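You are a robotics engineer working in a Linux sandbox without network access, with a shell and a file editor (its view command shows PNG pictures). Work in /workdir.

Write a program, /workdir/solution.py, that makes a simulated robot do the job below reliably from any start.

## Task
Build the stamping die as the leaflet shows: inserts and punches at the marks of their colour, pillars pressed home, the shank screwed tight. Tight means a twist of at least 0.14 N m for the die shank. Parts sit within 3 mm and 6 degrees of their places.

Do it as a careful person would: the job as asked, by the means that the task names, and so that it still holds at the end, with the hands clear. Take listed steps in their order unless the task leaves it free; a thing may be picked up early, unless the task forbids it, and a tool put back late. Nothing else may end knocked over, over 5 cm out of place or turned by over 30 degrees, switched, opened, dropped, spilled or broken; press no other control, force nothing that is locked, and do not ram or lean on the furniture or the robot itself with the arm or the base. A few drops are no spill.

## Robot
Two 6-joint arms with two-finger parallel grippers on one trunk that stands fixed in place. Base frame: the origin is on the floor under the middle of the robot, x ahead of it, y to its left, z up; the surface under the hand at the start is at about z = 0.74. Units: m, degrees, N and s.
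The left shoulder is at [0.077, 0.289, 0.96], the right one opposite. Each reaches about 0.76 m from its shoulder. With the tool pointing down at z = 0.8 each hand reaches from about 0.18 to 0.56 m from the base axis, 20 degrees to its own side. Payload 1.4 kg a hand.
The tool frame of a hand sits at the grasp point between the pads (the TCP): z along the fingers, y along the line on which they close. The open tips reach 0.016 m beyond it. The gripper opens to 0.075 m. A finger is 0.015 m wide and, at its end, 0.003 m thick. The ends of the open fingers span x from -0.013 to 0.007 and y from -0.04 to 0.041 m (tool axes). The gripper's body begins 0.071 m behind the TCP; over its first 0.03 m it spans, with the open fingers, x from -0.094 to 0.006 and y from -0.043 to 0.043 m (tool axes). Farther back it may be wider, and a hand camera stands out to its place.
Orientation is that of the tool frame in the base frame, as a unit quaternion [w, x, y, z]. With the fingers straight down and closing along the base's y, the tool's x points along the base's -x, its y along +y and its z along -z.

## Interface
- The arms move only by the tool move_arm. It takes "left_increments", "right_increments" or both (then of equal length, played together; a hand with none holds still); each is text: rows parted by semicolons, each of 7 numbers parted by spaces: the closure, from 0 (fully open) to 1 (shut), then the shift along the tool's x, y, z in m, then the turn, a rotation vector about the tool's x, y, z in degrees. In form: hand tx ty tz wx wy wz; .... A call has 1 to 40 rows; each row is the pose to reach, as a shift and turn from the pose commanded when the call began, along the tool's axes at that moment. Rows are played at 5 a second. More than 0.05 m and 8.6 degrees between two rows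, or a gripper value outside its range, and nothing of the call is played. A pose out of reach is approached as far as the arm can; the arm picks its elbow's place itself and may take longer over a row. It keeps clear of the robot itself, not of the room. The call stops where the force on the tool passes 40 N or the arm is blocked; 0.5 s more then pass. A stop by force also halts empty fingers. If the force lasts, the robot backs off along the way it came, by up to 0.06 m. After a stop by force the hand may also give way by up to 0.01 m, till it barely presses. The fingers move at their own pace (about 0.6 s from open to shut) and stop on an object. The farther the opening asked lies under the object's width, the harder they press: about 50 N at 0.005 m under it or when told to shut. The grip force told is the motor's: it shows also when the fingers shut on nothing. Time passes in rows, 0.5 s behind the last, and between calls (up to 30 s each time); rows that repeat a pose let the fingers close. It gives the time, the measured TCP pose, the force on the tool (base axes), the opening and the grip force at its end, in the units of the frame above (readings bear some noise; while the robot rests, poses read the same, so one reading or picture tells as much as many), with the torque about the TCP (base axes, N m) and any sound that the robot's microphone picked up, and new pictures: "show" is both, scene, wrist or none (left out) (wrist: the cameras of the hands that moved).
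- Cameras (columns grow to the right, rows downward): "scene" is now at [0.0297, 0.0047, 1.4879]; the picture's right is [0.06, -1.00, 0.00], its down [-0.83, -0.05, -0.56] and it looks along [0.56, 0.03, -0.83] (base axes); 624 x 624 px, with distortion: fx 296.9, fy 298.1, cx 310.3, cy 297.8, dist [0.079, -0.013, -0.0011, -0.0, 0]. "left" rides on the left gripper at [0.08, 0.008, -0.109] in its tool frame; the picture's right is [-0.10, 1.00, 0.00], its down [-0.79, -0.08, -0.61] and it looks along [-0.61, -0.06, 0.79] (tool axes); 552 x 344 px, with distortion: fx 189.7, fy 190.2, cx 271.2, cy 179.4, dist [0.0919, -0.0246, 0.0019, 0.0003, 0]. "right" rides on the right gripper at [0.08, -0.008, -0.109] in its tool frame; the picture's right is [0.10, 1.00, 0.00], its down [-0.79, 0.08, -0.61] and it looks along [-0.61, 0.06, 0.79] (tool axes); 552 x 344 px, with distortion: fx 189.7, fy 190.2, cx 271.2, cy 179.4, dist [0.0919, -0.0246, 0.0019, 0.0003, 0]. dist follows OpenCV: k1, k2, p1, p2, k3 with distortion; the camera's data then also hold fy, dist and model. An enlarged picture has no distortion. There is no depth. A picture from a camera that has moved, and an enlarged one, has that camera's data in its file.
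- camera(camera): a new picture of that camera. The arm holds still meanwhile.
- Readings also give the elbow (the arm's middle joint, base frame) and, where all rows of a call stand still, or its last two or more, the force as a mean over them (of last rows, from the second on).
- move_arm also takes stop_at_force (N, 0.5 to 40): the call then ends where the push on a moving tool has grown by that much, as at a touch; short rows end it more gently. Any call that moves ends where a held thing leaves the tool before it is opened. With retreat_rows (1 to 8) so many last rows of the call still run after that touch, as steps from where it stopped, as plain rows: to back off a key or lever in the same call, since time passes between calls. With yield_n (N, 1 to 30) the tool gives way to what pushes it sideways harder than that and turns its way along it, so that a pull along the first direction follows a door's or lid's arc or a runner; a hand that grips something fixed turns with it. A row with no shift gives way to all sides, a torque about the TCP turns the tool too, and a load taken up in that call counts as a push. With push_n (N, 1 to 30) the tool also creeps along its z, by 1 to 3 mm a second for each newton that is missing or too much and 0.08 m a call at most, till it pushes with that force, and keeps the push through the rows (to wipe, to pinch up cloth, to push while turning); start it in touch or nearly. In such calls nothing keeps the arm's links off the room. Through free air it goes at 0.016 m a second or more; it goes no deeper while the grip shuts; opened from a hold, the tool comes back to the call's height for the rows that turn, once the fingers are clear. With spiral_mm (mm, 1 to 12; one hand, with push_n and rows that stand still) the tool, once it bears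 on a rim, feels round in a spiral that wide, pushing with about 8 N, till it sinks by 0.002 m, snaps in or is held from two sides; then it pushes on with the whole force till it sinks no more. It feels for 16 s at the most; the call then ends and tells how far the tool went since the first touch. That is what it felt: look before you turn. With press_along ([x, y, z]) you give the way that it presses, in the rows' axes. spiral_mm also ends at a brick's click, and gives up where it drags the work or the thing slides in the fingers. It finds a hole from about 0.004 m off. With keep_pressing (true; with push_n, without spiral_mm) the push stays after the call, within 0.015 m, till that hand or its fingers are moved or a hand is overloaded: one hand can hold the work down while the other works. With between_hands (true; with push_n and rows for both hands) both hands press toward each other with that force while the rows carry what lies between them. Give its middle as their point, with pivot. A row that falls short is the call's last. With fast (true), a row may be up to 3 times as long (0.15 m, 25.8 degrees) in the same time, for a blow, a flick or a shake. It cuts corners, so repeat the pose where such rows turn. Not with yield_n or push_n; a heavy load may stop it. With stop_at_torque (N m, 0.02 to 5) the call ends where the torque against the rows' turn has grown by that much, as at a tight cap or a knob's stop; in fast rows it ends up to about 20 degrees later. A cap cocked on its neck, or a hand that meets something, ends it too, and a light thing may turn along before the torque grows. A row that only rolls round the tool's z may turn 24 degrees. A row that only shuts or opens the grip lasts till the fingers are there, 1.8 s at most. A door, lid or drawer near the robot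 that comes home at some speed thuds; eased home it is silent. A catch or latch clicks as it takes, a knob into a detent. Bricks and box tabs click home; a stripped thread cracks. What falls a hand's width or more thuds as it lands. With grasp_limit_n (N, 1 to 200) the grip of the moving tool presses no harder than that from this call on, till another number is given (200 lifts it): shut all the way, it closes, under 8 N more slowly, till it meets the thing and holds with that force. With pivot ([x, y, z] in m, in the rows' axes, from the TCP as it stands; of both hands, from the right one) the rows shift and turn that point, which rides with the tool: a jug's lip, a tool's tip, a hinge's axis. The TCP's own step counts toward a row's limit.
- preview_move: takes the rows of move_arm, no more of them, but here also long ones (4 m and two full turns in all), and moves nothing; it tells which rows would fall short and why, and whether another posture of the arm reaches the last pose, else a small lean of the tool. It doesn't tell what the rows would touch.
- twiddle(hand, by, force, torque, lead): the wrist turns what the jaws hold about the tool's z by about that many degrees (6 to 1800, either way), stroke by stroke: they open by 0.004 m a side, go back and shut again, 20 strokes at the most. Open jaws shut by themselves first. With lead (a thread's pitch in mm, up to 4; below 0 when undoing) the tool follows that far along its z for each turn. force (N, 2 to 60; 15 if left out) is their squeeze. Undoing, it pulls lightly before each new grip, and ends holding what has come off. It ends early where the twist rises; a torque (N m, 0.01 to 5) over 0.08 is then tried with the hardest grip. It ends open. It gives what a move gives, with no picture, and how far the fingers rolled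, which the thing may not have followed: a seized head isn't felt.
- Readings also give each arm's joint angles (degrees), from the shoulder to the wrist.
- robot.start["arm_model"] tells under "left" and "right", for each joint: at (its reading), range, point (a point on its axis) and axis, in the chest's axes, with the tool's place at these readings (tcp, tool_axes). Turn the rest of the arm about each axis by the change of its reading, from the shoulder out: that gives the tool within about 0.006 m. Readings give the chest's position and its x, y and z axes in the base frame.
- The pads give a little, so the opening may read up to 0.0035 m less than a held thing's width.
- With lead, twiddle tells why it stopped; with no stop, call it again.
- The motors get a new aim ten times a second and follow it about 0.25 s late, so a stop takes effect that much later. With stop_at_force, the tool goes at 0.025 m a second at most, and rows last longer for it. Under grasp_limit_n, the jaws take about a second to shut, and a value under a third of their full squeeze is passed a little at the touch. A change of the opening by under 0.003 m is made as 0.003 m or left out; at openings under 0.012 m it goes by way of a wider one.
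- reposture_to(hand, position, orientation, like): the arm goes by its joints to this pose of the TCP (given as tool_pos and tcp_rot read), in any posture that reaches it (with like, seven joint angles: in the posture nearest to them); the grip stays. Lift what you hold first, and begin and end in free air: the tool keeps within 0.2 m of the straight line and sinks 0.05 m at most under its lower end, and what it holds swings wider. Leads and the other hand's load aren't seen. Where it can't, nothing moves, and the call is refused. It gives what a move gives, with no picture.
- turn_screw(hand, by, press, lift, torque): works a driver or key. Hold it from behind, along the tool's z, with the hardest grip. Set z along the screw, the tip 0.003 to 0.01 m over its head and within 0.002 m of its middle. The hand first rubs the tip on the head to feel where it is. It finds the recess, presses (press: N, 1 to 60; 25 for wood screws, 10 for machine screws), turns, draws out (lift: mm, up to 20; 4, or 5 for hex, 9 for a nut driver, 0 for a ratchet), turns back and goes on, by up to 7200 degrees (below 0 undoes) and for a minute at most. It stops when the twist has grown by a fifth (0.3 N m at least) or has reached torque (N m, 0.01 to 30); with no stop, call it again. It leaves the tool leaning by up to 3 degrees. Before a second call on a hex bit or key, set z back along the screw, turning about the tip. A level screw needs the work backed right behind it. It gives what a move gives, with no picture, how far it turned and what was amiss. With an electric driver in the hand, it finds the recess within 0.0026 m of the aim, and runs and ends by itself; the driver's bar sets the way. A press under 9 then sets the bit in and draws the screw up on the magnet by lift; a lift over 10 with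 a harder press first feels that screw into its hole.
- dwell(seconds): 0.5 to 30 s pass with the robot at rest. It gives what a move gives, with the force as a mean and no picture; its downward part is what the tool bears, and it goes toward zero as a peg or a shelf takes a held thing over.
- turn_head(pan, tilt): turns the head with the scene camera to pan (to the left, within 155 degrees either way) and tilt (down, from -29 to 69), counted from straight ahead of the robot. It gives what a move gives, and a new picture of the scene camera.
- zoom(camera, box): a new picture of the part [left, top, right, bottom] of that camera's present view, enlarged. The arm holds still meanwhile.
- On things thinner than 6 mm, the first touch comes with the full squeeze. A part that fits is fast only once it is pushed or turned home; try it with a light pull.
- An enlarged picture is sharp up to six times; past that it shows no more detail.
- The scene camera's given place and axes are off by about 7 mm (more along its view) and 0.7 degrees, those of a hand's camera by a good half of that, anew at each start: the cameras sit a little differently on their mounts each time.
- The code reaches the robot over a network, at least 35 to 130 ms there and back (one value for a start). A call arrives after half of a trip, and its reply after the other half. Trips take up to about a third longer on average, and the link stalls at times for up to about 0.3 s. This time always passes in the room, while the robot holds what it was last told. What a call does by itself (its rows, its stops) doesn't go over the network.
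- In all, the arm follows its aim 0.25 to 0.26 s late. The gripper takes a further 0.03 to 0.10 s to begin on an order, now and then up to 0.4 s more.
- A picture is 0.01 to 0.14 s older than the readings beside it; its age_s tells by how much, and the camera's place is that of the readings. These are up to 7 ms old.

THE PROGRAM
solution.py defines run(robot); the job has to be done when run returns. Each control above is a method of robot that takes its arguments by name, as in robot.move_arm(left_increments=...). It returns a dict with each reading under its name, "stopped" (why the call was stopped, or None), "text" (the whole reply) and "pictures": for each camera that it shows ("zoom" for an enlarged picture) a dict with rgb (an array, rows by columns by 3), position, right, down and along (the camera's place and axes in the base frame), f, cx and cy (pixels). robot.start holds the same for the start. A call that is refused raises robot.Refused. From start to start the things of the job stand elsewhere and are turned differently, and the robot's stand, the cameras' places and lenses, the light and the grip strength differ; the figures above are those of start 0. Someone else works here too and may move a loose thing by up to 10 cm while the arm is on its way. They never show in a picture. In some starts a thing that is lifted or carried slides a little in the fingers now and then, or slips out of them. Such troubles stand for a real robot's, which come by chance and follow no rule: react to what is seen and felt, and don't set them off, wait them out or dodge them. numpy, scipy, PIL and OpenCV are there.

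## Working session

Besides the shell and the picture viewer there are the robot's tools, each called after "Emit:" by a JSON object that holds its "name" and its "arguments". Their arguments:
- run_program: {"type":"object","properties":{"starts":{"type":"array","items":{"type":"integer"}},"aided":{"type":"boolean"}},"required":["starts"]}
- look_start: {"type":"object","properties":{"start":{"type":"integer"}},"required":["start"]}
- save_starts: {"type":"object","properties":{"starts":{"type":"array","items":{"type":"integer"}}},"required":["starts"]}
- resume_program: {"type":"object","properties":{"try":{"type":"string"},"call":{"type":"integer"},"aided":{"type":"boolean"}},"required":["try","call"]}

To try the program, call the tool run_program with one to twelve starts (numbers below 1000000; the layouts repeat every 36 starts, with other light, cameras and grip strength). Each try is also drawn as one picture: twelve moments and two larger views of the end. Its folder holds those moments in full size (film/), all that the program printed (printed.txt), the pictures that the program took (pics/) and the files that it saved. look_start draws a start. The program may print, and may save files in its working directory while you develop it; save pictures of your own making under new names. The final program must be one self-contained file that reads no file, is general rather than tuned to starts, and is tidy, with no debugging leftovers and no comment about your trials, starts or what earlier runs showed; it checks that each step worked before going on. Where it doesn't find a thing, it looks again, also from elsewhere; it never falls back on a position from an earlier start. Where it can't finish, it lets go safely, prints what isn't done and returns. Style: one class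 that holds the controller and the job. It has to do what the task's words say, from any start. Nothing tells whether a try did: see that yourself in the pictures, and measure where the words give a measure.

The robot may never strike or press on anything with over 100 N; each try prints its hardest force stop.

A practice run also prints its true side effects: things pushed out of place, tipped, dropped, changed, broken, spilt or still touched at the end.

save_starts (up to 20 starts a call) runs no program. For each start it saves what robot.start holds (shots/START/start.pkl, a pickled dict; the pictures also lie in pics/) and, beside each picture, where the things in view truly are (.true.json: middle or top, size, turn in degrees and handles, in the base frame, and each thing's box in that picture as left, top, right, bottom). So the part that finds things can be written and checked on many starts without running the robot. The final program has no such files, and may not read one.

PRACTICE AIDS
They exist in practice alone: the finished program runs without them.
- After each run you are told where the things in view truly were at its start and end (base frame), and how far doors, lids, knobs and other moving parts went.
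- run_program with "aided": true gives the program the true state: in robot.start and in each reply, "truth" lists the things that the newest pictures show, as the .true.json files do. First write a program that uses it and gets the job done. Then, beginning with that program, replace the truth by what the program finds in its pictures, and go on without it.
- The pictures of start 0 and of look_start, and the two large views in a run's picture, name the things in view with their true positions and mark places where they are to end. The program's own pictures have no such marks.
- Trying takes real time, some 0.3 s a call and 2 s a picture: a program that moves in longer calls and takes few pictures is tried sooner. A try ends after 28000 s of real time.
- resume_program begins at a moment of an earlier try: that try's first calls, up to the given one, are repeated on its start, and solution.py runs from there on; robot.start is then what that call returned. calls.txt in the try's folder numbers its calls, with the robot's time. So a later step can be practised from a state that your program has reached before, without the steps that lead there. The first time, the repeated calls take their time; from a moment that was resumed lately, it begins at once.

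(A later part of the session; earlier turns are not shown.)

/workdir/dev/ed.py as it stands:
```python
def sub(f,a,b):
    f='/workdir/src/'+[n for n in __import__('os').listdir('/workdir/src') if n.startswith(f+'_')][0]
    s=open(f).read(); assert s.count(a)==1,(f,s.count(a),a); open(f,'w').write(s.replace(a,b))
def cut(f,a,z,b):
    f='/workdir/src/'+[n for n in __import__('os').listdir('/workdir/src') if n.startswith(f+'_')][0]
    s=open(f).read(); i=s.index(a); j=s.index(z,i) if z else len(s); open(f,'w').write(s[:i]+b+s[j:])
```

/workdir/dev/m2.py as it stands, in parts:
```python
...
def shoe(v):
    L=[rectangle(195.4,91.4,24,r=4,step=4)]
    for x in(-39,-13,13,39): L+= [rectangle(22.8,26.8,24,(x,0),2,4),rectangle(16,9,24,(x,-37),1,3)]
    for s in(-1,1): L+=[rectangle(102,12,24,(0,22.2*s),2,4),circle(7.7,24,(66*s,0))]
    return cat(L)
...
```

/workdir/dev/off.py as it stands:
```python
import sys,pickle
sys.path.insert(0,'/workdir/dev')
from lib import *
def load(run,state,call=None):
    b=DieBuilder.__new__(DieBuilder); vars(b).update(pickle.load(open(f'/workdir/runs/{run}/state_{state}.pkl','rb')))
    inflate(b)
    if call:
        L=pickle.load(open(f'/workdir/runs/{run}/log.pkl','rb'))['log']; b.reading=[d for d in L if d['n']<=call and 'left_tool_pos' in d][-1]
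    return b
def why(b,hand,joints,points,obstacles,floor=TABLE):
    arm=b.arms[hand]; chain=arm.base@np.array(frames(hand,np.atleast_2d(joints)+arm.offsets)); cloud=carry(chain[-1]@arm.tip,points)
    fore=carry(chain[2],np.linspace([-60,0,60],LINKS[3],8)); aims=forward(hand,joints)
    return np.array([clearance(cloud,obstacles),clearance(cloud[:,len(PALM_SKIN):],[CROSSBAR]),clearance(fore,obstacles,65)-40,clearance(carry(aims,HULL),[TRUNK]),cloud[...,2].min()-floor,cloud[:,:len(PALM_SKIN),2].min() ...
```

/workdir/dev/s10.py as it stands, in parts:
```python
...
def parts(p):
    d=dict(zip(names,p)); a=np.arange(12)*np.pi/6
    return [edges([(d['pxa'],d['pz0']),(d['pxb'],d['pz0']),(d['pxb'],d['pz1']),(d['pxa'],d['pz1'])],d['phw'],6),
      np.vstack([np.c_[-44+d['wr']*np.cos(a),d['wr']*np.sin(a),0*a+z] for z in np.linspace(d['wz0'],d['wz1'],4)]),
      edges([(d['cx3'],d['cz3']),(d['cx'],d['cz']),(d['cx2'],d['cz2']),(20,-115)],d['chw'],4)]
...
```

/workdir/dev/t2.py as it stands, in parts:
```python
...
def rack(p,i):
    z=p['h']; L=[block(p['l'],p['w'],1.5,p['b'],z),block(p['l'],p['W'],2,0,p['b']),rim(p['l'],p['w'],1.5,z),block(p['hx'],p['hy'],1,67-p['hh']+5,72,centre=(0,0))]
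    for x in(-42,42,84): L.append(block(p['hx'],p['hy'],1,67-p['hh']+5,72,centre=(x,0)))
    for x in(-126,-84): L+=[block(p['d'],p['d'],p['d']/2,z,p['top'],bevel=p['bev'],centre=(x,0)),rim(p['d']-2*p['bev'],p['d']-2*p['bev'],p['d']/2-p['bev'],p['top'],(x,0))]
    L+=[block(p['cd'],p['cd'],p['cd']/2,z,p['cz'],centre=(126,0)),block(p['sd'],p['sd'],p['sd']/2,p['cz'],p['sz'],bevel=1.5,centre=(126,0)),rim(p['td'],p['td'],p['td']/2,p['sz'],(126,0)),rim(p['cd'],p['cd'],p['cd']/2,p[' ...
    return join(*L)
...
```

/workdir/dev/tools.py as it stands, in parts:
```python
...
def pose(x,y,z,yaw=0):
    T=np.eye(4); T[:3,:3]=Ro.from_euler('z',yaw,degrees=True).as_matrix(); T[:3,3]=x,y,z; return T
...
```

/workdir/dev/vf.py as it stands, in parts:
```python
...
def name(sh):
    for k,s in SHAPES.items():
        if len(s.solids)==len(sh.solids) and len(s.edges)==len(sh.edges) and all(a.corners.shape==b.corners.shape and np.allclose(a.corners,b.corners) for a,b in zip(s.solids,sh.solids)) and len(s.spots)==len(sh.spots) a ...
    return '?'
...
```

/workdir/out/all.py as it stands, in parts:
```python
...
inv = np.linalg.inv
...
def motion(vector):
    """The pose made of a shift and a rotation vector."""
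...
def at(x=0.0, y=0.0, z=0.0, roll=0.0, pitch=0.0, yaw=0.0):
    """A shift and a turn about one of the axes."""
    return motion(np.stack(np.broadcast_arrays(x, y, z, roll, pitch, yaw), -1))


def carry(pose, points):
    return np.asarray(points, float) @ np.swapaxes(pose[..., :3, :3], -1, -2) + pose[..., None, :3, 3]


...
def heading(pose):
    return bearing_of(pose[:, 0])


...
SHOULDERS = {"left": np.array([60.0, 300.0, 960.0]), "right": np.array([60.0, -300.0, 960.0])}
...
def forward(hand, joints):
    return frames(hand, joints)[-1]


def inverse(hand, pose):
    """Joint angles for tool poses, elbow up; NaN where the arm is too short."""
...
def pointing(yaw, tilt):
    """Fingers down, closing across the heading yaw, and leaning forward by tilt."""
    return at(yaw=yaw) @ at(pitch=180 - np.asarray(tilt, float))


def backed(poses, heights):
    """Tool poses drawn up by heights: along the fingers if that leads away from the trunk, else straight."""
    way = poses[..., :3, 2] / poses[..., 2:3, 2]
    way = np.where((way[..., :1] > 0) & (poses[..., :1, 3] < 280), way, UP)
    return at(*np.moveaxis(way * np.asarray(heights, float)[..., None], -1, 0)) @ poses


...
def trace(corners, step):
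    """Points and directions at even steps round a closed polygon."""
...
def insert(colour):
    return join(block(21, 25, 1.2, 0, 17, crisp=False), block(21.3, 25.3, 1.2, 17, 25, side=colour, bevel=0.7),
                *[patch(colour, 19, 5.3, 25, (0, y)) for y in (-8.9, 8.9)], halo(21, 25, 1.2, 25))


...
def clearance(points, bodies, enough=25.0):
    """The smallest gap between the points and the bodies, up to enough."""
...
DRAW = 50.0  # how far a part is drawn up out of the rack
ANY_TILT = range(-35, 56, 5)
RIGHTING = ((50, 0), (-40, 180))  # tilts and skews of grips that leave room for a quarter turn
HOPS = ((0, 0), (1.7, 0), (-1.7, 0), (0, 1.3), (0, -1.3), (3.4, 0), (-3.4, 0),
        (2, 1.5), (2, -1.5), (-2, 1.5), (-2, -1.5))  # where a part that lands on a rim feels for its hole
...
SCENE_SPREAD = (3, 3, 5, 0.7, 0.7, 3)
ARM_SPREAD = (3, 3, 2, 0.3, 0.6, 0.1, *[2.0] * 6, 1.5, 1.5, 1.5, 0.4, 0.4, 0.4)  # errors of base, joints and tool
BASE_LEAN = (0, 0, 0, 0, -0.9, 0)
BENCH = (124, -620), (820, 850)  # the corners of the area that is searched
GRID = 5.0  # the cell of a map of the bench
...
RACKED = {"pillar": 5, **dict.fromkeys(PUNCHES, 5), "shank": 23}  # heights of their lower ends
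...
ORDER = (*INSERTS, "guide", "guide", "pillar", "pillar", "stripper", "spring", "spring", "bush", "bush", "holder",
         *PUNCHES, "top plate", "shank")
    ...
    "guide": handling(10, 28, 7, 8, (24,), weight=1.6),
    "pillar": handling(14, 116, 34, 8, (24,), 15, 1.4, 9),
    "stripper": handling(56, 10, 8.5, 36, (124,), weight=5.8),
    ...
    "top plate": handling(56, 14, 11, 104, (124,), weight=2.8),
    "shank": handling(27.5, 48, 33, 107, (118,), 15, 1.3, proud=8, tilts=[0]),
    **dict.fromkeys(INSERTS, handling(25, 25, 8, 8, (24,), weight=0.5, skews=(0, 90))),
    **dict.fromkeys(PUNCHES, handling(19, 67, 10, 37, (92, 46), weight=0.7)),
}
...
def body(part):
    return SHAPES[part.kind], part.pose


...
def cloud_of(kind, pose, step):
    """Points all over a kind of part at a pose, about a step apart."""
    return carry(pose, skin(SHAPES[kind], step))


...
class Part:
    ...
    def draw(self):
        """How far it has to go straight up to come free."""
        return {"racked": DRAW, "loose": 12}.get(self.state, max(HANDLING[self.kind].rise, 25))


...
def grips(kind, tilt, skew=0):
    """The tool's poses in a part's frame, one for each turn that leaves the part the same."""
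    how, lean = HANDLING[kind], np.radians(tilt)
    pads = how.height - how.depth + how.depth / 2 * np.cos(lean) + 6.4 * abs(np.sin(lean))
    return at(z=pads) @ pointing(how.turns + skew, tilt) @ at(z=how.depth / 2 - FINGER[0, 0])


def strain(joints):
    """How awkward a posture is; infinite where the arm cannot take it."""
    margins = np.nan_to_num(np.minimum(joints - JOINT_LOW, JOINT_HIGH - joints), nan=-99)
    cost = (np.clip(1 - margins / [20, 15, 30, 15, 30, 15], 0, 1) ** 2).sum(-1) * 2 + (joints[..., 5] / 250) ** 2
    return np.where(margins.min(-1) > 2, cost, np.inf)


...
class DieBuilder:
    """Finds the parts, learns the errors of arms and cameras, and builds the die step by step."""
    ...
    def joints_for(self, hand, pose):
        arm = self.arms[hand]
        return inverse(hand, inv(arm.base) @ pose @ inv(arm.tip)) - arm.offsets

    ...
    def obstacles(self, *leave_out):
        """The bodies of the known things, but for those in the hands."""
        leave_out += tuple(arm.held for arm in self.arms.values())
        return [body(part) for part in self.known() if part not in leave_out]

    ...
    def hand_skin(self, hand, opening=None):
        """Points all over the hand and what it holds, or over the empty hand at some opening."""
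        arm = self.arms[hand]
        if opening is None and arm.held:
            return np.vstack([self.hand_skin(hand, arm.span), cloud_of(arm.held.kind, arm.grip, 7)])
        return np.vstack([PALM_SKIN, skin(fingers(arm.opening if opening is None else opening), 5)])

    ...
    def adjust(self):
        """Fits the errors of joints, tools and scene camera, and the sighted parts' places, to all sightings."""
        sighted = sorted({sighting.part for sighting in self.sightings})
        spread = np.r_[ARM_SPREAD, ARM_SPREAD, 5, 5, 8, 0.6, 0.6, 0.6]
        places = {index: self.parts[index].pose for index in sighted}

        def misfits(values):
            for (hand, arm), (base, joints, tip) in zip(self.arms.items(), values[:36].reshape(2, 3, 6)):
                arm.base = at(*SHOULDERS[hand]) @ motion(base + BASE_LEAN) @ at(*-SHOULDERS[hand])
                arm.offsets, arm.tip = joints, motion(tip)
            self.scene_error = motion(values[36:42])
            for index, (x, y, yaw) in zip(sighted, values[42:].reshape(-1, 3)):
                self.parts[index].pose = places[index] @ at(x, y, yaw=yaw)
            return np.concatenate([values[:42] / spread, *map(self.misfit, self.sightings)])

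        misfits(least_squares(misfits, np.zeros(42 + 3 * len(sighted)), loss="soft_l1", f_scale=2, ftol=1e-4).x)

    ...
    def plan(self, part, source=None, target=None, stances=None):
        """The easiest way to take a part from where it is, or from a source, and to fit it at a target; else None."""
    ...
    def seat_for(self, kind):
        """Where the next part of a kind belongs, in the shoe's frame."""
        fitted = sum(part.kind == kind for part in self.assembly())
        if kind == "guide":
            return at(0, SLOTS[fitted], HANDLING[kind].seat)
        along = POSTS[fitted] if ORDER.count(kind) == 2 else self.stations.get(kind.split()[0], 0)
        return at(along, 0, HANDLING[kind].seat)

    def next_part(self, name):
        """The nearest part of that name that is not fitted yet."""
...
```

```bash
cd /workdir; cp -r src out/src_ctx15a; cat > dev/e22.py <<'E'
from ed import *
sub('d','''ARM_SPREAD = (3, 3, 2, 0.3, 0.6, 0.1, *[2.0] * 6, 1.5, 1.5, 1.5, 0.4, 0.4, 0.4)  # errors of base, joints and tool
BASE_LEAN = (0, 0, 0, 0, -0.9, 0)
''','''BASE_SPREAD = (2, 2, 1.5, 0.3, 0.5, 0.1)
JOINT_SPREAD = (0.6, 0.9, 0.9, 2.5, 1.8, 2)
TIP_SPREAD = (1.5, 1.5, 1.5, 0.4, 0.4, 0.4)
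BASE_LEAN = (0, 0, 0, 0, -0.9, 0)
MIDFIELD = (365, 0, -200)  # the place, from its shoulder, where an arm's readings are truest
''')
sub('e','''        spread = np.r_[ARM_SPREAD, ARM_SPREAD, 5, 5, 8, 0.6, 0.6, 0.6]
''','''        spread = np.r_[2 * (BASE_SPREAD + JOINT_SPREAD + TIP_SPREAD), 5, 5, 8, 0.6, 0.6, 0.6]
''')
sub('e','''                arm.base = at(*SHOULDERS[hand]) @ motion(base + BASE_LEAN) @ at(*-SHOULDERS[hand])
''','''                middle = at(*SHOULDERS[hand] + MIDFIELD)
                moved = forward(hand, inverse(hand, middle @ pointing(0, 0)) + joints)
                arm.base = middle @ motion(base + BASE_LEAN) @ at(*-moved[:3, 3])
''')
E
cd dev; python3 e22.py; cd ..; python3 dev/lib.py; cat > /tmp/t9.py <<'E'
import sys; sys.path.insert(0,'/workdir/dev')
from off import *
seen={}
for d in sorted(glob.glob('/workdir/runs/0[45]*'))[::-1]:
    run=d.split('/')[-1]
    try: L=int(run.split('start')[1])%36
    except: continue
    if L in seen: continue
    try:
        l=next(l for l in open(d+'/trace.txt') if 'STEP bring_shoe True' in l); st=pickle.load(open(f'{d}/state_{int(l[1:].split()[0])}.pkl','rb'))
    except Exception as e: continue
    b=DieBuilder.__new__(DieBuilder); vars(b).update(st); seen[L]=(run,int(l[1:].split()[0]),b)
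for L in sorted(seen):
    run,n,b=seen[L]
    print(L,run,n,'shoe',b.shoe.pose[:2,3].round(),round(heading(b.shoe.pose)),'rack',b.rack.pose[:2,3].round(),round(heading(b.rack.pose)),[(p.name[:3],int(p.pose[1,3])) for p in b.parts if p.state=='racked'])
pickle.dump({L:v[:2] for L,v in seen.items()},open('/workdir/out/layouts.pkl','wb'))
E
python3 /tmp/t9.py
```

```text
0 049_start72 62 shoe [342.  16.] -147 rack [ 541. -241.] -90 [('pil', -114), ('pil', -156), ('red', -282), ('yel', -198), ('blu', -324), ('gre', -240), ('sha', -366)]
1 055_start181 87 shoe [302.  55.] -132 rack [492. -87.] -90 [('pil', 38), ('pil', -3), ('red', -129), ('yel', -45), ('blu', -171), ('gre', -87), ('sha', -213)]
2 055_start110 65 shoe [343. -41.] -152 rack [ 432. -343.] -90 [('pil', -217), ('pil', -259), ('red', -385), ('yel', -301), ('blu', -427), ('gre', -343), ('sha', -469)]
3 055_start147 82 shoe [366.   2.] -83 rack [ 490. -294.] -91 [('pil', -167), ('pil', -209), ('red', -335), ('yel', -251), ('blu', -377), ('gre', -293), ('sha', -419)]
4 049_start76 75 shoe [307.  42.] 173 rack [ 490. -190.] -90 [('pil', -106), ('pil', -64), ('red', -232), ('yel', -148), ('blu', -274), ('gre', -190), ('sha', -316)]
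5 049_start77 75 shoe [299.  47.] 93 rack [ 488. -286.] -90 [('pil', -201), ('pil', -159), ('red', -327), ('yel', -243), ('blu', -369), ('gre', -285), ('sha', -411)]
6 050_start78 111 shoe [301.  46.] 124 rack [ 495. -137.] -90 [('pil', -10), ('pil', -52), ('red', -178), ('yel', -94), ('blu', -220), ('gre', -136), ('sha', -262)]
7 050_start79 120 shoe [310.  38.] -50 rack [499. -90.] -90 [('pil', 35), ('pil', -6), ('red', -132), ('yel', -48), ('blu', -174), ('gre', -90), ('sha', -216)]
8 050_start80 112 shoe [301.  43.] 174 rack [498. -87.] -89 [('pil', -3), ('pil', 38), ('red', -129), ('yel', -45), ('blu', -171), ('gre', -87), ('sha', -213)]
9 050_start81 105 shoe [329.  19.] -25 rack [ 492. -190.] -90 [('pil', -105), ('pil', -63), ('red', -231), ('yel', -147), ('blu', -273), ('gre', -189), ('sha', -315)]
10 055_start118 80 shoe [292.  66.] 90 rack [ 480. -100.] -92 [('pil', -15), ('pil', 26), ('red', -141), ('yel', -57), ('blu', -183), ('gre', -99), ('sha', -225)]
11 055_start119 113 shoe [335.  10.] -76 rack [ 488. -190.] -90 [('pil', -106), ('pil', -64), ('red', -232), ('yel', -148), ('blu', -274), ('gre', -190), ('sha', -316)]
13 055_start121 80 shoe [278.  69.] 79 rack [ 487. -138.] -90 [('pil', -11), ('pil', -53), ('red', -179), ('yel', -95), ('blu', -221), ('gre', -137), ('sha', -263)]
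14 055_start122 103 shoe [342.  18.] -85 rack [ 483. -195.] -91 [('pil', -111), ('pil', -69), ('red', -237), ('yel', -153), ('blu', -279), ('gre', -195), ('sha', -321)]
15 047_start51 70 shoe [336.   5.] 173 rack [ 529. -245.] -90 [('pil', -160), ('pil', -118), ('red', -286), ('yel', -202), ('blu', -328), ('gre', -244), ('sha', -370)]
16 047_start52 57 shoe [345.  16.] 128 rack [ 544. -227.] -89 [('pil', -142), ('pil', -100), ('red', -268), ('yel', -184), ('blu', -310), ('gre', -226), ('sha', -352)]
17 048_start53 104 shoe [345.  63.] 15 rack [528. -87.] -90 [('pil', 38), ('pil', -3), ('red', -129), ('yel', -45), ('blu', -171), ('gre', -87), ('sha', -213)]
18 056_start18 122 shoe [311.  49.] -37 rack [ 484. -138.] -90 [('pil', -12), ('pil', -54), ('red', -180), ('yel', -96), ('blu', -222), ('gre', -138), ('sha', -264)]
19 057_start91 137 shoe [315.  30.] 98 rack [ 552. -116.] -87 [('pil', -32), ('pil', 9), ('red', -158), ('yel', -74), ('blu', -200), ('gre', -116), ('sha', -242)]
20 056_start20 94 shoe [364.   2.] -91 rack [ 488. -144.] -90 [('pil', -18), ('pil', -60), ('red', -186), ('yel', -102), ('blu', -228), ('gre', -144), ('sha', -270)]
21 057_start57 62 shoe [301.  40.] -62 rack [ 495. -241.] -90 [('pil', -115), ('pil', -157), ('red', -283), ('yel', -199), ('blu', -325), ('gre', -241), ('sha', -367)]
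22 057_start58 89 shoe [369.  -0.] -92 rack [ 489. -241.] -90 [('pil', -157), ('pil', -115), ('red', -283), ('yel', -199), ('blu', -325), ('gre', -241), ('sha', -367)]
23 057_start59 90 shoe [295.  42.] -80 rack [ 522. -190.] -90 [('pil', -106), ('pil', -64), ('red', -232), ('yel', -148), ('blu', -274), ('gre', -190), ('sha', -316)]
24 057_start96 110 shoe [305.  46.] 91 rack [486. -85.] -90 [('pil', -1), ('pil', 40), ('red', -127), ('yel', -43), ('blu', -169), ('gre', -85), ('sha', -211)]
25 056_start25 77 shoe [303.  46.] 74 rack [ 490. -198.] -91 [('pil', -71), ('pil', -113), ('red', -239), ('yel', -155), ('blu', -281), ('gre', -197), ('sha', -323)]
```

```bash
cd /workdir; cat src/b_shapes.py | sed -n 1,264p
```

```text
# ---------------------------------------------------------------- shapes
# A shape has convex solids (to hide things and to collide with), edges (point, direction)
# and spots of known colour (point, normal, colour). Its origin is the middle of its underside.

COLOURS = ("table", "red", "yellow", "blue", "grey", "black", "bronze", "any")
GREY, ANY = COLOURS.index("grey"), COLOURS.index("any")
PALE = np.array([200.0, 200.0, 192.0])  # the mean tint of the pale things on the bench


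def outline(length, width, radius, z=0.0, centre=(0, 0)):
    """The corners of a rounded rectangle; a circle where the radius is half the width."""
    arc = np.radians(np.linspace(0, 90, 9 if radius > 4.5 else 3))
    quarters = [np.c_[sx * (length / 2 - radius) + radius * np.cos(arc + k * np.pi / 2),
                      sy * (width / 2 - radius) + radius * np.sin(arc + k * np.pi / 2), 0 * arc]
                for k, (sx, sy) in enumerate([(1, 1), (-1, 1), (-1, -1), (1, -1)])]
    return np.vstack(quarters) + [*centre, z]


def trace(corners, step):
    """Points and directions at even steps round a closed polygon."""
    sides = np.roll(corners, -1, 0) - corners
    ends = np.cumsum(norm(sides, axis=1))
    count = max(int(ends[-1] / step), 8)
    way = (np.arange(count) + 0.5) * ends[-1] / count
    side = np.searchsorted(ends, way)
    directions = unit(sides[side])
    return np.c_[corners[side] + sides[side] - directions * (ends[side] - way)[:, None], directions]


def solid(corners, crisp=True):
    """A convex body; its silhouette is a usable edge if it is crisp."""
    planes = np.unique(ConvexHull(corners).equations.round(3), axis=0)
    if len(planes) > 18:
        angles = np.arange(16) * np.pi / 8
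        normals = np.vstack([np.c_[np.cos(angles), np.sin(angles), 0 * angles], UP, -UP])
        planes = np.c_[normals, -(corners @ normals.T).max(0)]
    return Record(solids=[Record(corners=corners, planes=planes, crisp=crisp)])


def rim(length, width, radius, z, centre=(0, 0), density=1):
    """A level edge round a face or an opening."""
    return Record(edges=[trace(outline(length, width, radius, z, centre), (1.0 + length / 60) / density)])


def spots(colour, length, width, radius, z, centre=(0, 0), facing=0):
    """A ring of spots on a level face, or on one that faces outward (1) or inward (-1)."""
    ring = trace(outline(length, width, radius, z, centre), (length + width) / 12 + 1)
    normals = facing * np.cross(ring[:, 3:], UP) if facing else np.tile(UP, (len(ring), 1))
    return Record(spots=[np.c_[ring[:, :3], normals, np.full(len(ring), COLOURS.index(colour))]])


def join(*pieces, rest=np.eye(4)):
    """One shape of several; rest is where its upright frame is, if it lies."""
    return Record(rest=rest, **{key: [item for piece in pieces for item in getattr(piece, key, [])]
                                for key in ("solids", "edges", "spots")})


def block(length, width, radius, low, high, top=None, side=None, bevel=0.0, centre=(0, 0), crisp=True):
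    """An upright prism with the colours of its top and sides; bare metal sides have none."""
    face = (length - 2 * bevel, width - 2 * bevel, max(radius - bevel, 0))
    corners = [outline(*face, high, centre)] + [outline(length, width, radius, z, centre) for z in (low, high - bevel)]
    inset = min(width / 10, 2.5)
    pieces = [solid(np.vstack(corners), crisp)]
    if top:
        pieces.append(spots(top, face[0] - 2 * inset, face[1] - 2 * inset, max(face[2] - inset, 0), high, centre))
    if side:
        pieces += [spots(side, length, width, radius, low + (high - low) * share, centre, 1) for share in (0.25, 0.75)]
    return join(*pieces)


def patch(colour, length, width, z, centre):
    """A painted mark on a level face."""
    return join(rim(length, width, 0.8, z, centre), spots(colour, length * 0.7, width * 0.4, 0, z, centre))


def halo(length, width, radius, high, gap=3.0):
    """The table that shows round a thing: beyond its top and before its foot."""
    ring = (length + 2 * gap, width + 2 * gap, radius + gap)
    return join(spots("table", *ring, high, facing=-1), spots("table", *ring, 0, facing=1))


STATIONS = (-39, -13, 13, 39)
MARKS = ("red", "yellow", "blue", "grey")
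MARK_ROW = -37.1
POSTS = (-66, 66)
SLOTS = (-22.1, 22.1)
RACK_TOP = 32
RACK_PLACES = (-126, -84, -42, 0, 42, 84, 126)
FINGER = np.array([(15, -6.7, 2.7), (-12.2, -26.3, 7.5), (-40, -46, 19), (-68, -66, 25)])  # z, back edge, thickness


def plate(colour, thickness, mouth, openings, side=None):
    """A plate with a hole of that mouth for each pillar, and its other openings."""
    return join(block(166, 56, 4, 0, thickness, colour, side, crisp=bool(side)), rim(165.4, 55.4, 4, thickness),
                *[rim(mouth, mouth, mouth / 2, thickness, (x, 0)) for x in POSTS], *openings,
                halo(166, 56, 4, thickness))


def insert(colour):
    return join(block(21, 25, 1.2, 0, 17, crisp=False), block(21.3, 25.3, 1.2, 17, 25, side=colour, bevel=0.7),
                *[patch(colour, 19, 5.3, 25, (0, y)) for y in (-8.9, 8.9)], halo(21, 25, 1.2, 25))


def punch(colour):
    return join(block(9, 13, 1, 6, 55, crisp=False), block(15.1, 19.1, 1, 55, 67, colour, colour, bevel=0.3),
                rim(14.6, 18.6, 1, 67))


def fingers(opening):
    """Both fingers in the tool's frame, each a thin tip, a thick root and a foot, with their outlines."""
    pieces = []
    for side in (-1, 1):
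        def corner(level, back, outer):
            z, rear, thickness = FINGER[level]
            return [rear if back else 6, side * (opening / 2 + outer * thickness), z]

        for levels in ((0, 1), (1, 2, 3)):
            pieces.append(solid(np.array([corner(*key) for key in itertools.product(levels, (0, 1), (0, 1))]), False))
        pieces.append(block(94, 21, 0, -68, -48, centre=(-41, side * (opening / 2 + 10.5)), crisp=False))
        line = [corner(*key) for key in ((1, 1, 0), (0, 1, 0), (0, 0, 0), (0, 0, 1), (1, 0, 1), (2, 0, 1))]
        pieces.append(Record(edges=[trace(np.array(line + line[-2:0:-1]), 2.0)]))
    return join(*pieces)


def wedge(half_width, *profile):
    """A solid of a profile in x and z that reaches so far to both sides."""
    return solid(np.array([(x, y, z) for x, z in profile for y in (-half_width, half_width)], float))


def leaflet():
    """A board that leans back from its lower edge, with the prop behind it."""
    board = at(pitch=-60)
    corners = np.vstack([carry(board, outline(305, 428, 0, 0, (152.5, 0))), outline(170, 428, 0, 0, (85, 0))])
    paper = carry(board, trace(outline(60, 420, 0, 0, (34, 0)), 20)[:, :3])
    table = [(-6, y, 0) for y in range(-200, 201, 20)] + [(x, y, 0) for x in range(0, 40, 5) for y in (-222, 222)]
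    marks = [np.c_[points, np.tile([*UP, COLOURS.index(colour)], (len(points), 1))]
             for points, colour in ((paper, "grey"), (table, "table"))]
    return join(solid(corners), Record(spots=marks))


def skin(shape, step):
    """Points all over the surfaces of a shape's solids, about a step apart."""
    points = []
    for piece in shape.solids:
        for triangle in piece.corners[ConvexHull(piece.corners).simplices]:
            count = int(np.ptp(triangle, axis=0).max() / step) + 1
            shares = [(i, j, count - i - j) for i in range(count + 1) for j in range(count + 1 - i)]
            points.append(np.array(shares) / count @ triangle)
    points = np.vstack(points)
    return points[np.unique(np.round(points / (0.7 * step)), axis=0, return_index=True)[1]]


def moved(shape, pose):
    """The shape with all its points and directions taken to the pose."""
    def carried(rows):
        return np.c_[carry(pose, rows[:, :3]), rows[:, 3:6] @ pose[:3, :3].T, rows[:, 6:]]

    return Record(edges=[carried(rows) for rows in shape.edges], spots=[carried(rows) for rows in shape.spots],
                  solids=[Record(corners=carry(pose, piece.corners), planes=piece.planes @ inv(pose), crisp=piece.crisp)
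                          for piece in shape.solids])


def toppled(shape, turn, hold):
    """A shape of prisms that lies turned, with its origin under the point to hold."""
    pieces = [Record(edges=shape.edges, spots=[rows for rows in shape.spots if rows[0, 6]])]
    for piece in shape.solids:
        _, foot, head = np.split(piece.corners, 3)
        ribs = list(np.stack([foot, head], 1)[1::3]) if len(foot) == 12 else []
        pieces.append(Record(solids=[Record(corners=piece.corners, planes=piece.planes, crisp=not ribs)],
                             edges=[trace(line, 2.0 if len(line) == 2 else 1.3) for line in [foot, head] + ribs]))
    corners = carry(turn, np.vstack([piece.corners for piece in shape.solids]))
    rest = at(*-carry(turn, [hold])[0, :2], -corners[:, 2].min()) @ turn
    pieces = [moved(join(*pieces), rest)]
    if turn[2, 2] < -0.9:  # upturned, its lowest colours lie in shadow
        pieces[0].spots = [rows[(rows[:, 2] > 7) | (rows[:, 5] < -0.5)] for rows in pieces[0].spots]
    for piece in pieces[0].solids:
        low, high = piece.corners.min(0), piece.corners.max(0)
        pieces.append(spots("any", *(high - low)[:2] * [0.85, 0.3], 0, high[2] - 1, (low + high)[:2] / 2))
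    corners = np.vstack([piece.corners for piece in pieces[0].solids])
    low, high = corners.min(0), corners.max(0)
    pieces.append(moved(join(halo(*(high - low)[:2], 0, high[2])), at(*(low + high)[:2] / 2)))
    return join(*pieces, rest=rest)


def clearance(points, bodies, enough=25.0):
    """The smallest gap between the points and the bodies, up to enough."""
    points = points.reshape(-1, 3)
    gap = enough
    for shape, pose in bodies:
        corners = carry(pose, np.vstack([piece.corners for piece in shape.solids]))
        near = points[points[:, 2] < corners[:, 2].max() + enough]
        near = carry(inv(pose), near[((near > corners.min(0) - enough) & (near < corners.max(0) + enough)).all(1)])
        for piece in shape.solids:
            gap = (near @ piece.planes[:, :3].T + piece.planes[:, 3]).max(1).min(initial=gap)
    return gap


PUNCH_SLOTS = [rim(11.3, 15.3, 1.2, 10, (x, 0)) for x in STATIONS]
SHAPES = {
    "shoe": join(block(196, 92, 4, 0, 24, "grey", crisp=False), rim(195.3, 91.2, 4, 24), halo(196, 92, 4, 24),
                 *[rim(23, 27.2, 2, 24, (x, 0)) for x in STATIONS],
                 *[rim(102.2, 12.3, 2, 24, (0, y)) for y in SLOTS],
                 *[rim(15.8, 15.8, 7.9, 24, (x, 0)) for x in POSTS],
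                 *[rim(15.8, 8.9, 0.8, 24, (x, MARK_ROW)) for x in STATIONS]),
    "rack": join(block(294, 30, 1.5, 4, RACK_TOP, "grey", "grey", bevel=0.5), block(294, 46, 2, 0, 4),
                 halo(294, 46, 2, 4)),
    "leaflet": leaflet(),
    "guide": join(block(100, 10, 0.5, 0, 28, "black", "black"), rim(99.6, 9.6, 0.5, 28), halo(100, 10, 0, 28),
                  *[rim(0.2, 9.6, 0, 28, (x, 0)) for x in (-49.7, 49.7)]),
    "pillar": join(block(14, 14, 7, 0, 116, side="any", bevel=2), rim(10, 10, 5, 116, density=2),
                   rim(13.8, 13.8, 6.9, 0, density=2)),
    "stripper": plate("grey", 10, 17, PUNCH_SLOTS),
    "holder": plate("black", 10, 23.5, PUNCH_SLOTS, "black"),
    "top plate": plate("blue", 14, 17, [rim(12.8, 12.8, 6.4, 14)], "blue"),
    "spring": join(block(25.5, 25.5, 12.75, 0, 32, "red", "red"), rim(15.2, 15.2, 7.6, 32), halo(26, 26, 13, 32)),
    "bush": join(block(28, 28, 14, 0, 3.5, "bronze"), block(21, 21, 10.5, 3.5, 22, "bronze", bevel=1.2),
                 rim(15.4, 15.4, 7.7, 22), rim(28, 28, 14, 3.5), halo(28, 28, 14, 3.5)),
    "shank": join(block(10, 10, 5, 0, 11, crisp=False), block(27.5, 27.5, 13.75, 11, 26, side="black"),
                  block(20, 20, 10, 26, 48, bevel=1.5), rim(17, 17, 8.5, 48)),
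    **{colour + " insert": insert(colour) for colour in MARKS},
    **{colour + " punch": punch(colour) for colour in MARKS},
}


def fall(kind, turn, hold, width, after=None, symmetry=360):
    """A way in which a part may lie after a fall, with the point and the width to hold it by.

    A quarter turn that takes its x axis down makes it the kind after; by default it then stands upright.
    """
    return Record(kind=kind, turn=turn, hold=hold, width=width, after=after or kind, symmetry=symmetry)


FALLS = {
    "guide on its side": fall("guide", at(roll=90), (0, 0, 14), 28, "guide on end", 180),
    "guide on end": fall("guide", at(yaw=180) @ at(pitch=90), (0, 0, 14), 10, symmetry=180),
    "lying spring": fall("spring", at(pitch=-90), (0, 0, 16), 26, symmetry=180),
    "lying bush": fall("bush", at(pitch=-101), (0, 0, 16), 21),
    "upturned bush": fall("bush", at(pitch=180), (0, 0, 5), 28, "lying bush", 15),
    "lying pillar": fall("pillar", at(pitch=-90), (0, 0, 96), 14),
    "lying shank": fall("shank", at(pitch=-99), (0, 0, 39), 20),
}
for mark in MARKS:
    FALLS |= {
        f"{mark} insert on its face": fall(f"{mark} insert", at(pitch=-90), (0, 0, 14), 25),
        f"{mark} insert on its side": fall(f"{mark} insert", at(pitch=-90) @ at(yaw=90), (0, 0, 14), 21),
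        f"upturned {mark} insert": fall(f"{mark} insert", at(pitch=180), (0, 0, 10), 25,
                                        f"{mark} insert on its face", 180),
        f"{mark} punch on its face": fall(f"{mark} punch", at(pitch=-86.5), (0, 0, 64), 19),
        f"{mark} punch on its side": fall(f"{mark} punch", at(pitch=-86.5) @ at(yaw=90), (0, 0, 64), 15),
    }
SHAPES |= {name: toppled(SHAPES[way.kind], way.turn, way.hold) for name, way in FALLS.items()}
HEADINGS = {"leaflet": range(-40, 41, 5), "rack": range(-120, -59, 5), "shoe": range(0, 360, 15),
            "spring": [0], "bush": [0], **{name: range(0, way.symmetry, 15) for name, way in FALLS.items()}}
PALM = join(block(100, 92, 10, -130, -69, centre=(-44, 0)), block(76, 76, 38, -205, -130, centre=(-44, 0)),
            wedge(22, (66, -96), (98, -109), (98, -122), (75, -145), (6, -140), (6, -112)))
PALM_SKIN = skin(PALM, 12)
CROSSBAR = block(244, 880, 5, 805, 852, centre=(42, 0)), at()
# The robot refuses poses in which this hull of the hand enters this hull of the trunk.
HULL = skin(join(solid(np.array([(x, side * y, z) for z, y, back in ((13, 38, -6), (-12, 42, -26), (-48, 58, -52))
                                 for x in (2, back) for side in (-1, 1)], float)),
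                 block(86, 116, 1, -110, -48, centre=(-41, 0)), block(66, 66, 33, -205, -110, centre=(-44, 0)),
                 wedge(4, (70, -105), (90, -110), (71, -142), (20, -115))), 12)
TRUNK = join(wedge(445, (-80, 785), (165, 785), (171, 791), (171, 860), (165, 866), (-80, 866)),
             *[block(160, 160, 80, 869, 1015, centre=shoulder[:2]) for shoulder in SHOULDERS.values()]), at()
```

```bash
cd /workdir; cat > dev/e23.py <<'E'
from ed import *
sub('d','''ANY_TILT = range(-35, 56, 5)
''','''ANY_TILT = range(-35, 56, 5)
RACK_TILT = range(-10, 46, 5)  # the parts of the rack cannot be brought nearer first
''')
sub('d','''15, 1.4, 9),''','''15, 1.4, 9, tilts=RACK_TILT),''')
sub('d','''proud=8, tilts=[0]),''','''proud=8, tilts=RACK_TILT),''')
sub('d','''(92, 46), weight=0.7)),''','''(92, 46), weight=0.7, tilts=RACK_TILT)),''')
E
cd dev; python3 e23.py; cd ..; python3 dev/lib.py; cat > /tmp/t10.py <<'E'
import sys; sys.path.insert(0,'/workdir/dev')
from off import *
LY=pickle.load(open('/workdir/out/layouts.pkl','rb'))
def tilt_of(plan): return round(float(np.degrees(np.arccos(-plan.grip[2,2]))))
for L in map(int,sys.argv[1:]):
  for rack in (None,(545,-85),(545,-343),(432,-343),(440,-85)):
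    b=load(*LY[L]); b.failures=0
    keep=[p for p in b.parts if p.state=='racked']
    if rack:
        mv=at(*rack,740,yaw=-90)@inv(b.rack.pose)
        for p in keep+[b.rack]: p.pose=mv@p.pose
        if clearance(cloud_of('rack',b.rack.pose,10),[body(b.shoe)],60)<50: continue
        b.parts=[p for p in b.parts if p.name!='leaflet']
    for p in b.parts:
        if p.state=='loose' and p is not b.shoe: p.pose=None
    out=[]
    for name in ORDER:
        if name in RACKED:
            p=b.next_part(name); seat=b.seat_for(name); plan=b.plan(p,target=b.shoe.pose@seat)
            out.append(f"{name[:3]}:{plan.hand[0]}{tilt_of(plan)}/{plan.cost:.1f}" if plan else name[:3]+':NONE')
        else:
            p=next(p for p in b.parts if p.name==name and p.state!='fitted'); seat=b.seat_for(name)
        p.state,p.seat,p.pose='fitted',seat,b.shoe.pose@seat
    print(L,rack,*out,flush=True)
E
(timeout 550 python3 /tmp/t10.py 19 17 0 3 1 10 > /tmp/a.txt & timeout 550 python3 /tmp/t10.py 13 20 4 7 9 23 > /tmp/b.txt; wait); cat /tmp/a.txt /tmp/b.txt
```

```text
19 None pil:l30/0.9 pil:r30/0.8 red:r40/2.8 yel:r45/2.1 blu:NONE gre:r45/2.1 sha:r15/0.6
19 (545, -85) pil:l30/0.7 pil:l30/0.8 red:r35/1.3 yel:r40/1.8 blu:r30/1.3 gre:r35/1.5 sha:r15/0.6
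19 (545, -343) pil:r20/0.4 pil:r15/0.2 red:r20/1.3 yel:r10/1.4 blu:r30/1.1 gre:r15/1.3 sha:r20/0.7
19 (432, -343) pil:r5/0.0 pil:r10/0.1 red:r10/0.2 yel:r10/0.2 blu:r10/0.3 gre:r15/0.3 sha:r10/0.4
17 None pil:l25/0.7 pil:r30/0.7 red:r20/0.5 yel:r30/1.0 blu:r15/0.3 gre:r25/0.7 sha:r10/0.4
17 (545, -85) pil:l30/0.8 pil:r30/0.9 red:r25/0.9 yel:r40/1.6 blu:r20/0.7 gre:r35/1.2 sha:r10/0.5
17 (545, -343) pil:r15/0.2 pil:r20/0.3 red:r15/0.4 yel:r10/0.3 blu:r20/0.6 gre:r20/0.5 sha:r15/0.6
17 (432, -343) pil:r0/0.0 pil:r20/0.3 red:r10/0.2 yel:r10/0.2 blu:r15/0.3 gre:r20/0.5 sha:r10/0.4
0 None pil:r20/0.5 pil:r15/0.3 red:r10/0.5 yel:r15/0.5 blu:r5/0.3 gre:r10/0.4 sha:r5/0.4
0 (545, -85) pil:r35/1.0 pil:l30/0.7 red:r25/0.9 yel:r40/1.5 blu:r25/0.7 gre:r30/1.2 sha:r10/0.5
0 (545, -343) pil:r15/0.2 pil:r15/0.2 red:r15/0.5 yel:r10/0.5 blu:r20/0.6 gre:r10/0.5 sha:r15/0.6
0 (432, -343) pil:r15/0.2 pil:r0/0.0 red:r10/0.3 yel:r10/0.2 blu:r5/0.1 gre:r5/0.1 sha:r5/0.3
3 None pil:r10/0.1 pil:r5/0.0 red:r10/0.3 yel:r10/0.2 blu:r10/0.2 gre:r5/0.2 sha:r5/0.4
3 (545, -85) pil:r35/1.0 pil:l30/0.7 red:r25/0.9 yel:r40/1.5 blu:r25/0.7 gre:r30/1.2 sha:r10/0.4
3 (545, -343) pil:r15/0.2 pil:r15/0.2 red:r15/0.5 yel:r10/0.5 blu:r20/0.6 gre:r10/0.5 sha:r15/0.6
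3 (432, -343) pil:r10/0.1 pil:r0/0.0 red:r10/0.3 yel:r10/0.2 blu:r10/0.2 gre:r5/0.2 sha:r5/0.4
1 None pil:l20/0.4 pil:r20/0.5 red:r15/0.3 yel:r20/0.4 blu:r10/0.2 gre:r10/0.2 sha:r10/0.4
1 (545, -85) pil:l30/0.8 pil:r30/0.9 red:r30/0.9 yel:r40/1.5 blu:r25/0.8 gre:r35/1.2 sha:r10/0.5
1 (545, -343) pil:r15/0.2 pil:r15/0.2 red:r20/0.8 yel:r10/0.8 blu:r25/0.8 gre:r5/0.8 sha:r15/0.6
1 (432, -343) pil:r15/0.2 pil:r0/0.0 red:r15/0.3 yel:r10/0.2 blu:r10/0.2 gre:r5/0.1 sha:r10/0.4
10 None pil:l20/0.4 pil:r20/0.3 red:r0/0.1 yel:r10/0.1 blu:r10/0.2 gre:r10/0.2 sha:r5/0.3
10 (545, -85) pil:l30/0.8 pil:r30/0.8 red:r25/0.7 yel:r35/1.4 blu:r15/0.5 gre:r30/1.0 sha:r5/0.4
10 (545, -343) pil:r15/0.2 pil:r15/0.2 red:r0/0.2 yel:r5/0.1 blu:r15/0.3 gre:r10/0.2 sha:r15/0.6
10 (432, -343) pil:r0/0.0 pil:r15/0.2 red:r0/0.1 yel:r5/0.1 blu:r10/0.2 gre:r10/0.2 sha:r5/0.3
10 (440, -85) pil:l10/0.1 pil:r15/0.2 red:r0/0.1 yel:r5/0.1 blu:r10/0.2 gre:r10/0.2 sha:r5/0.3
13 None pil:r20/0.4 pil:r15/0.2 red:r5/0.1 yel:r10/0.2 blu:r10/0.2 gre:r15/0.3 sha:r5/0.4
13 (545, -85) pil:l30/0.8 pil:r30/0.9 red:r25/0.8 yel:r40/1.5 blu:r20/0.7 gre:r30/1.1 sha:r10/0.5
13 (545, -343) pil:r15/0.2 pil:r15/0.2 red:r15/0.5 yel:r5/0.4 blu:r20/0.6 gre:r15/0.5 sha:r15/0.6
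13 (432, -343) pil:r0/0.0 pil:r15/0.2 red:r5/0.1 yel:r5/0.2 blu:r10/0.2 gre:r15/0.3 sha:r5/0.3
13 (440, -85) pil:l10/0.1 pil:l15/0.2 red:r5/0.1 yel:r5/0.1 blu:r10/0.2 gre:r15/0.3 sha:r5/0.4
20 None pil:r20/0.4 pil:r15/0.2 red:r10/0.3 yel:r10/0.2 blu:r5/0.2 gre:r5/0.1 sha:r5/0.4
20 (545, -85) pil:r35/1.0 pil:l30/0.7 red:r30/1.0 yel:r40/1.6 blu:r25/0.8 gre:r35/1.3 sha:r5/0.4
20 (545, -343) pil:r15/0.2 pil:r15/0.2 red:r15/0.4 yel:r10/0.4 blu:r20/0.5 gre:r5/0.3 sha:r15/0.6
20 (432, -343) pil:r10/0.1 pil:r0/0.0 red:r10/0.3 yel:r10/0.2 blu:r5/0.2 gre:r5/0.2 sha:r5/0.3
4 None pil:r15/0.2 pil:r10/0.1 red:r10/0.3 yel:r10/0.2 blu:r10/0.3 gre:r5/0.2 sha:r5/0.4
4 (545, -85) pil:l30/0.8 pil:r35/1.1 red:r30/1.0 yel:r35/1.7 blu:r25/0.8 gre:r35/1.3 sha:r10/0.5
4 (545, -343) pil:r15/0.2 pil:r15/0.2 red:r15/0.7 yel:r10/0.7 blu:r25/0.8 gre:r0/0.7 sha:r15/0.6
4 (432, -343) pil:r10/0.1 pil:r0/0.0 red:r10/0.3 yel:r10/0.3 blu:r10/0.2 gre:r5/0.2 sha:r5/0.3
7 None pil:l25/0.6 pil:r25/0.5 red:r15/0.4 yel:r20/0.5 blu:r5/0.4 gre:r15/0.5 sha:r10/0.4
7 (545, -85) pil:l30/0.9 pil:r30/0.9 red:r10/0.9 yel:r40/1.6 blu:r10/0.6 gre:r30/1.4 sha:r10/0.5
7 (545, -343) pil:r15/0.2 pil:r15/0.2 red:r10/0.7 yel:r5/1.1 blu:r10/0.6 gre:r5/0.8 sha:r15/0.6
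7 (432, -343) pil:r5/0.1 pil:r5/0.0 red:r10/0.3 yel:r5/0.4 blu:r5/0.3 gre:r5/0.3 sha:r10/0.4
9 None pil:r15/0.2 pil:r10/0.1 red:r5/0.2 yel:r5/0.2 blu:r10/0.3 gre:r10/0.3 sha:r5/0.4
9 (545, -85) pil:r35/1.1 pil:l30/0.7 red:r10/0.5 yel:r40/1.6 blu:r10/0.5 gre:r30/1.2 sha:r5/0.5
9 (545, -343) pil:r15/0.2 pil:r15/0.2 red:r10/0.5 yel:r5/0.6 blu:r10/0.6 gre:r10/0.6 sha:r15/0.6
9 (432, -343) pil:r0/0.0 pil:r5/0.0 red:r5/0.2 yel:r5/0.3 blu:r10/0.2 gre:r10/0.3 sha:r5/0.3
23 None pil:r25/0.5 pil:r15/0.3 red:r10/0.2 yel:r10/0.3 blu:r5/0.2 gre:r5/0.1 sha:r5/0.4
23 (545, -85) pil:l30/0.8 pil:r30/0.9 red:r25/0.9 yel:r40/1.6 blu:r0/0.5 gre:r35/1.3 sha:r5/0.4
23 (545, -343) pil:r15/0.2 pil:r15/0.2 red:r10/0.3 yel:r5/0.2 blu:r15/0.5 gre:r0/0.2 sha:r15/0.6
23 (432, -343) pil:r10/0.1 pil:r0/0.0 red:r10/0.2 yel:r5/0.2 blu:r5/0.1 gre:r0/0.1 sha:r5/0.3
23 (440, -85) pil:l5/0.1 pil:l15/0.2 red:r10/0.2 yel:r5/0.1 blu:r5/0.1 gre:r0/0.1 sha:r5/0.3
```

```bash
cd /workdir; cat > /tmp/t11.py <<'E'
import sys; sys.path.insert(0,'/workdir/dev')
from off import *
LY=pickle.load(open('/workdir/out/layouts.pkl','rb'))
b=load(*LY[19]); b.failures=0
print(b.arms['right'].offsets, b.shoe.pose[:2,3], b.parts[0].pose[:2,3], heading(b.parts[0].pose), b.stations)
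for p in b.parts:
    if p.state=='loose' and p is not b.shoe: p.pose=None
for name in ORDER:
    if name in RACKED: p=b.next_part(name)
    else: p=next(p for p in b.parts if p.name==name and p.state!='fitted')
    seat=b.seat_for(name)
    if 'punch' in name:
      how=HANDLING[name]; S=b.shoe.pose@seat; print(name,p.pose[:2,3].round(),S[:2,3].round())
      for hand in('right','left'):
       for tilt in range(0,46,5):
        G=grips(name,tilt); takes=(p.pose@G)[:,None]; takes=np.concatenate([at(z=p.draw())@takes,backed(takes,np.linspace(0,APPROACH,3))],1)
        T=at(z=np.linspace(0,how.rise,3))@(S@at(yaw=how.turns))[:,None]@G[0]
        s1=strain(b.joints_for(hand,takes)).max(1); s2=strain(b.joints_for(hand,T)).max(1)
        r1=[why(b,hand,b.joints_for(hand,takes[i]),b.hand_skin(hand,how.width+10),b.obstacles(p),TABLE-12).min() for i in np.flatnonzero(s1<99)]
        r2=[why(b,hand,b.joints_for(hand,T[i]),b.hand_skin(hand,how.width),b.obstacles(p),TABLE-12) for i in np.flatnonzero(s2<99)]
        if r1: print(hand,tilt,'take',s1.round(1),r1,'leave',s2.round(1),r2, [b.joints_for(hand,T[i])[[0,-1]].round() .tolist() for i in range(2)] if not r2 else '')
    p.state,p.seat,p.pose='fitted',seat,b.shoe.pose@seat
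E
python3 /tmp/t11.py
```

```text
[ 2.07  2.77 -3.16 -2.73 -0.14  0.93] [314.69  30.48] [706.86 210.85] 6.668458089501154 {'red': -39, 'yellow': -13, 'blue': 13, 'grey': 39}
red punch [ 554. -158.] [320.  -8.]
right 35 take [inf  2.] [np.float64(16.3)] leave [ 0. inf] [array([  2.2,  25. ,  25. ,  25. , 106.2, 143. ])] 
right 40 take [inf 1.5] [np.float64(14.7)] leave [ 0. inf] [array([  2.3,  25. ,  25. ,  25. , 106.3, 130.1])] 
right 45 take [inf 1.2] [np.float64(12.8)] leave [ 0. inf] [array([  2.3,  25. ,  25. ,  25. , 106.3, 116.9])] 
yellow punch [551. -74.] [316.  18.]
right 40 take [inf 1.1] [np.float64(14.7)] leave [ 0. inf] [array([  2.3,  25. ,  25. ,  25. , 106.3, 130.1])] 
right 45 take [inf 0.4] [np.float64(12.8)] leave [ 0. inf] [array([  2.3,  25. ,  25. ,  25. , 106.3, 116.9])] 
blue punch [ 556. -200.] [313.  43.]
grey punch [ 552. -116.] [309.  69.]
right 35 take [inf 1.9] [np.float64(25.0)] leave [ 0. inf] [array([  2.2,  25. ,  25. ,  25. , 106.2, 143. ])] 
right 40 take [inf 0.9] [np.float64(25.0)] leave [ 0. inf] [array([  2.3,  25. ,  25. ,  25. , 106.3, 130.1])] 
right 45 take [inf 0.5] [np.float64(17.3)] leave [ 0. inf] [array([  2.3,  25. ,  25. ,  25. , 106.3, 116.9])] 
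```

```bash
cd /workdir; cat > /tmp/t12.py <<'E'
import sys; sys.path.insert(0,'/workdir/dev')
from off import *
LY=pickle.load(open('/workdir/out/layouts.pkl','rb'))
def reach(b,y,name='blue punch',skew=0):
    best=0
    for x in range(500,640,2):
        ok=False
        for tilt in RACK_TILT:
            G=grips(name,tilt,skew); takes=(at(x,y,745,yaw=-90)@G)[:,None]; takes=np.concatenate([at(z=DRAW)@takes,backed(takes,np.linspace(0,APPROACH,3))],1)
            if strain(b.joints_for('right',takes)).max(1).min()<99: ok=True;break
        if not ok: break
        best=x
    return best
for L in sorted(LY):
    b=load(*LY[L]); 
    l=next(l for l in open(f'/workdir/runs/{LY[L][0]}/trace.txt') if 'STEP survey True' in l); b=load(LY[L][0],int(l[1:].split()[0]))
    b.adjust(); a=b.arms['right']
    print(L,a.offsets.round(1),carry(a.base,[SHOULDERS['right']])[0].round(0),[reach(b,y) for y in (-400,-300,-200,-130,-45)],flush=True)
E
timeout 570 python3 /tmp/t12.py
```

```text
0 [-0.   1.  -0.2  0.4 -0.6  1.6] [  61. -304.  958.] [574, 564, 576, 580, 572]
1 [ 0.7  0.6  0.3 -1.4  1.5  1.2] [  55. -303.  961.] [568, 556, 570, 578, 568]
2 [ 0.5  0.6  0.4  1.2  1.6 -4. ] [  66. -295.  959.] [584, 572, 580, 586, 578]
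3 [ 0.7  1.2 -0.1  0.5  1.5 -1. ] [  61. -299.  960.] [578, 566, 576, 582, 574]
4 [-0.2  1.2  0.  -0.6 -1.8 -1.5] [  58. -303.  960.] [570, 560, 572, 578, 570]
5 [ 0.4  1.  -0.  -0.1  0.6  3.7] [  60. -304.  961.] [574, 564, 578, 582, 574]
6 [ 0.2  0.3 -0.  -0.4 -0.7  0.7] [  57. -305.  956.] [568, 558, 572, 578, 570]
7 [ 0.5  0.5 -0.1 -2.   0.7  0.3] [  49. -301.  958.] [560, 546, 560, 570, 562]
8 [ 0.5  0.2 -1.  -2.5  1.2  2.7] [  42. -302.  957.] [550, 538, 552, 562, 554]
9 [ 0.6  0.9 -0.1  0.1  1.5  3.6] [  59. -302.  958.] [572, 562, 572, 580, 572]
10 [ 0.4  1.4  0.1  5.1 -0.1 -1.1] [  84. -303.  958.] [602, 596, 600, 602, 594]
11 [ 0.5  1.2  0.3  0.3  1.  -1. ] [  63. -300.  959.] [578, 566, 578, 584, 576]
13 [-0.4  0.9 -0.3  0.8 -1.1  3.1] [  63. -302.  958.] [578, 566, 578, 582, 574]
14 [ 0.3  1.2  0.1  1.7  0.7 -0.9] [  68. -300.  958.] [584, 572, 582, 586, 578]
15 [ 0.6  0.6 -0.3  5.   0.3 -1.6] [  76. -304.  950.] [592, 584, 590, 592, 584]
16 [-0.1  0.4 -0.4 -1.4 -0.7  2.8] [  52. -304.  957.] [562, 550, 564, 572, 564]
17 [-0.2  0.4  0.4  3.1 -2.1  1.3] [  74. -306.  954.] [588, 580, 588, 592, 584]
18 [ 0.1  0.4  1.2  0.7 -1.  -1.2] [  69. -303.  959.] [584, 574, 584, 588, 580]
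19 [-0.7  1.6 -3.4 -1.2 -0.1  1.2] [  34. -296.  950.] [542, 528, 542, 554, 546]
20 [ 0.6  0.4 -0.1  1.4  2.4  1.9] [  63. -299.  956.] [582, 570, 576, 580, 574]
21 [ 0.   1.2  0.4 -1.9 -0.5  0.1] [  53. -300.  959.] [564, 552, 564, 574, 566]
22 [-0.2  1.2  0.9 -0.8 -2.   2.2] [  63. -308.  962.] [576, 566, 578, 582, 574]
23 [ 0.3  1.2  0.1  4.5 -0.3 -0. ] [  79. -303.  955.] [596, 588, 594, 598, 590]
24 [ 0.3  1.3  0.1 -0.   1.   0.1] [  61. -300.  961.] [578, 566, 574, 580, 572]
25 [-0.3  1.2 -0.2  1.3 -1.9  2.3] [  65. -305.  958.] [580, 570, 582, 586, 576]
```

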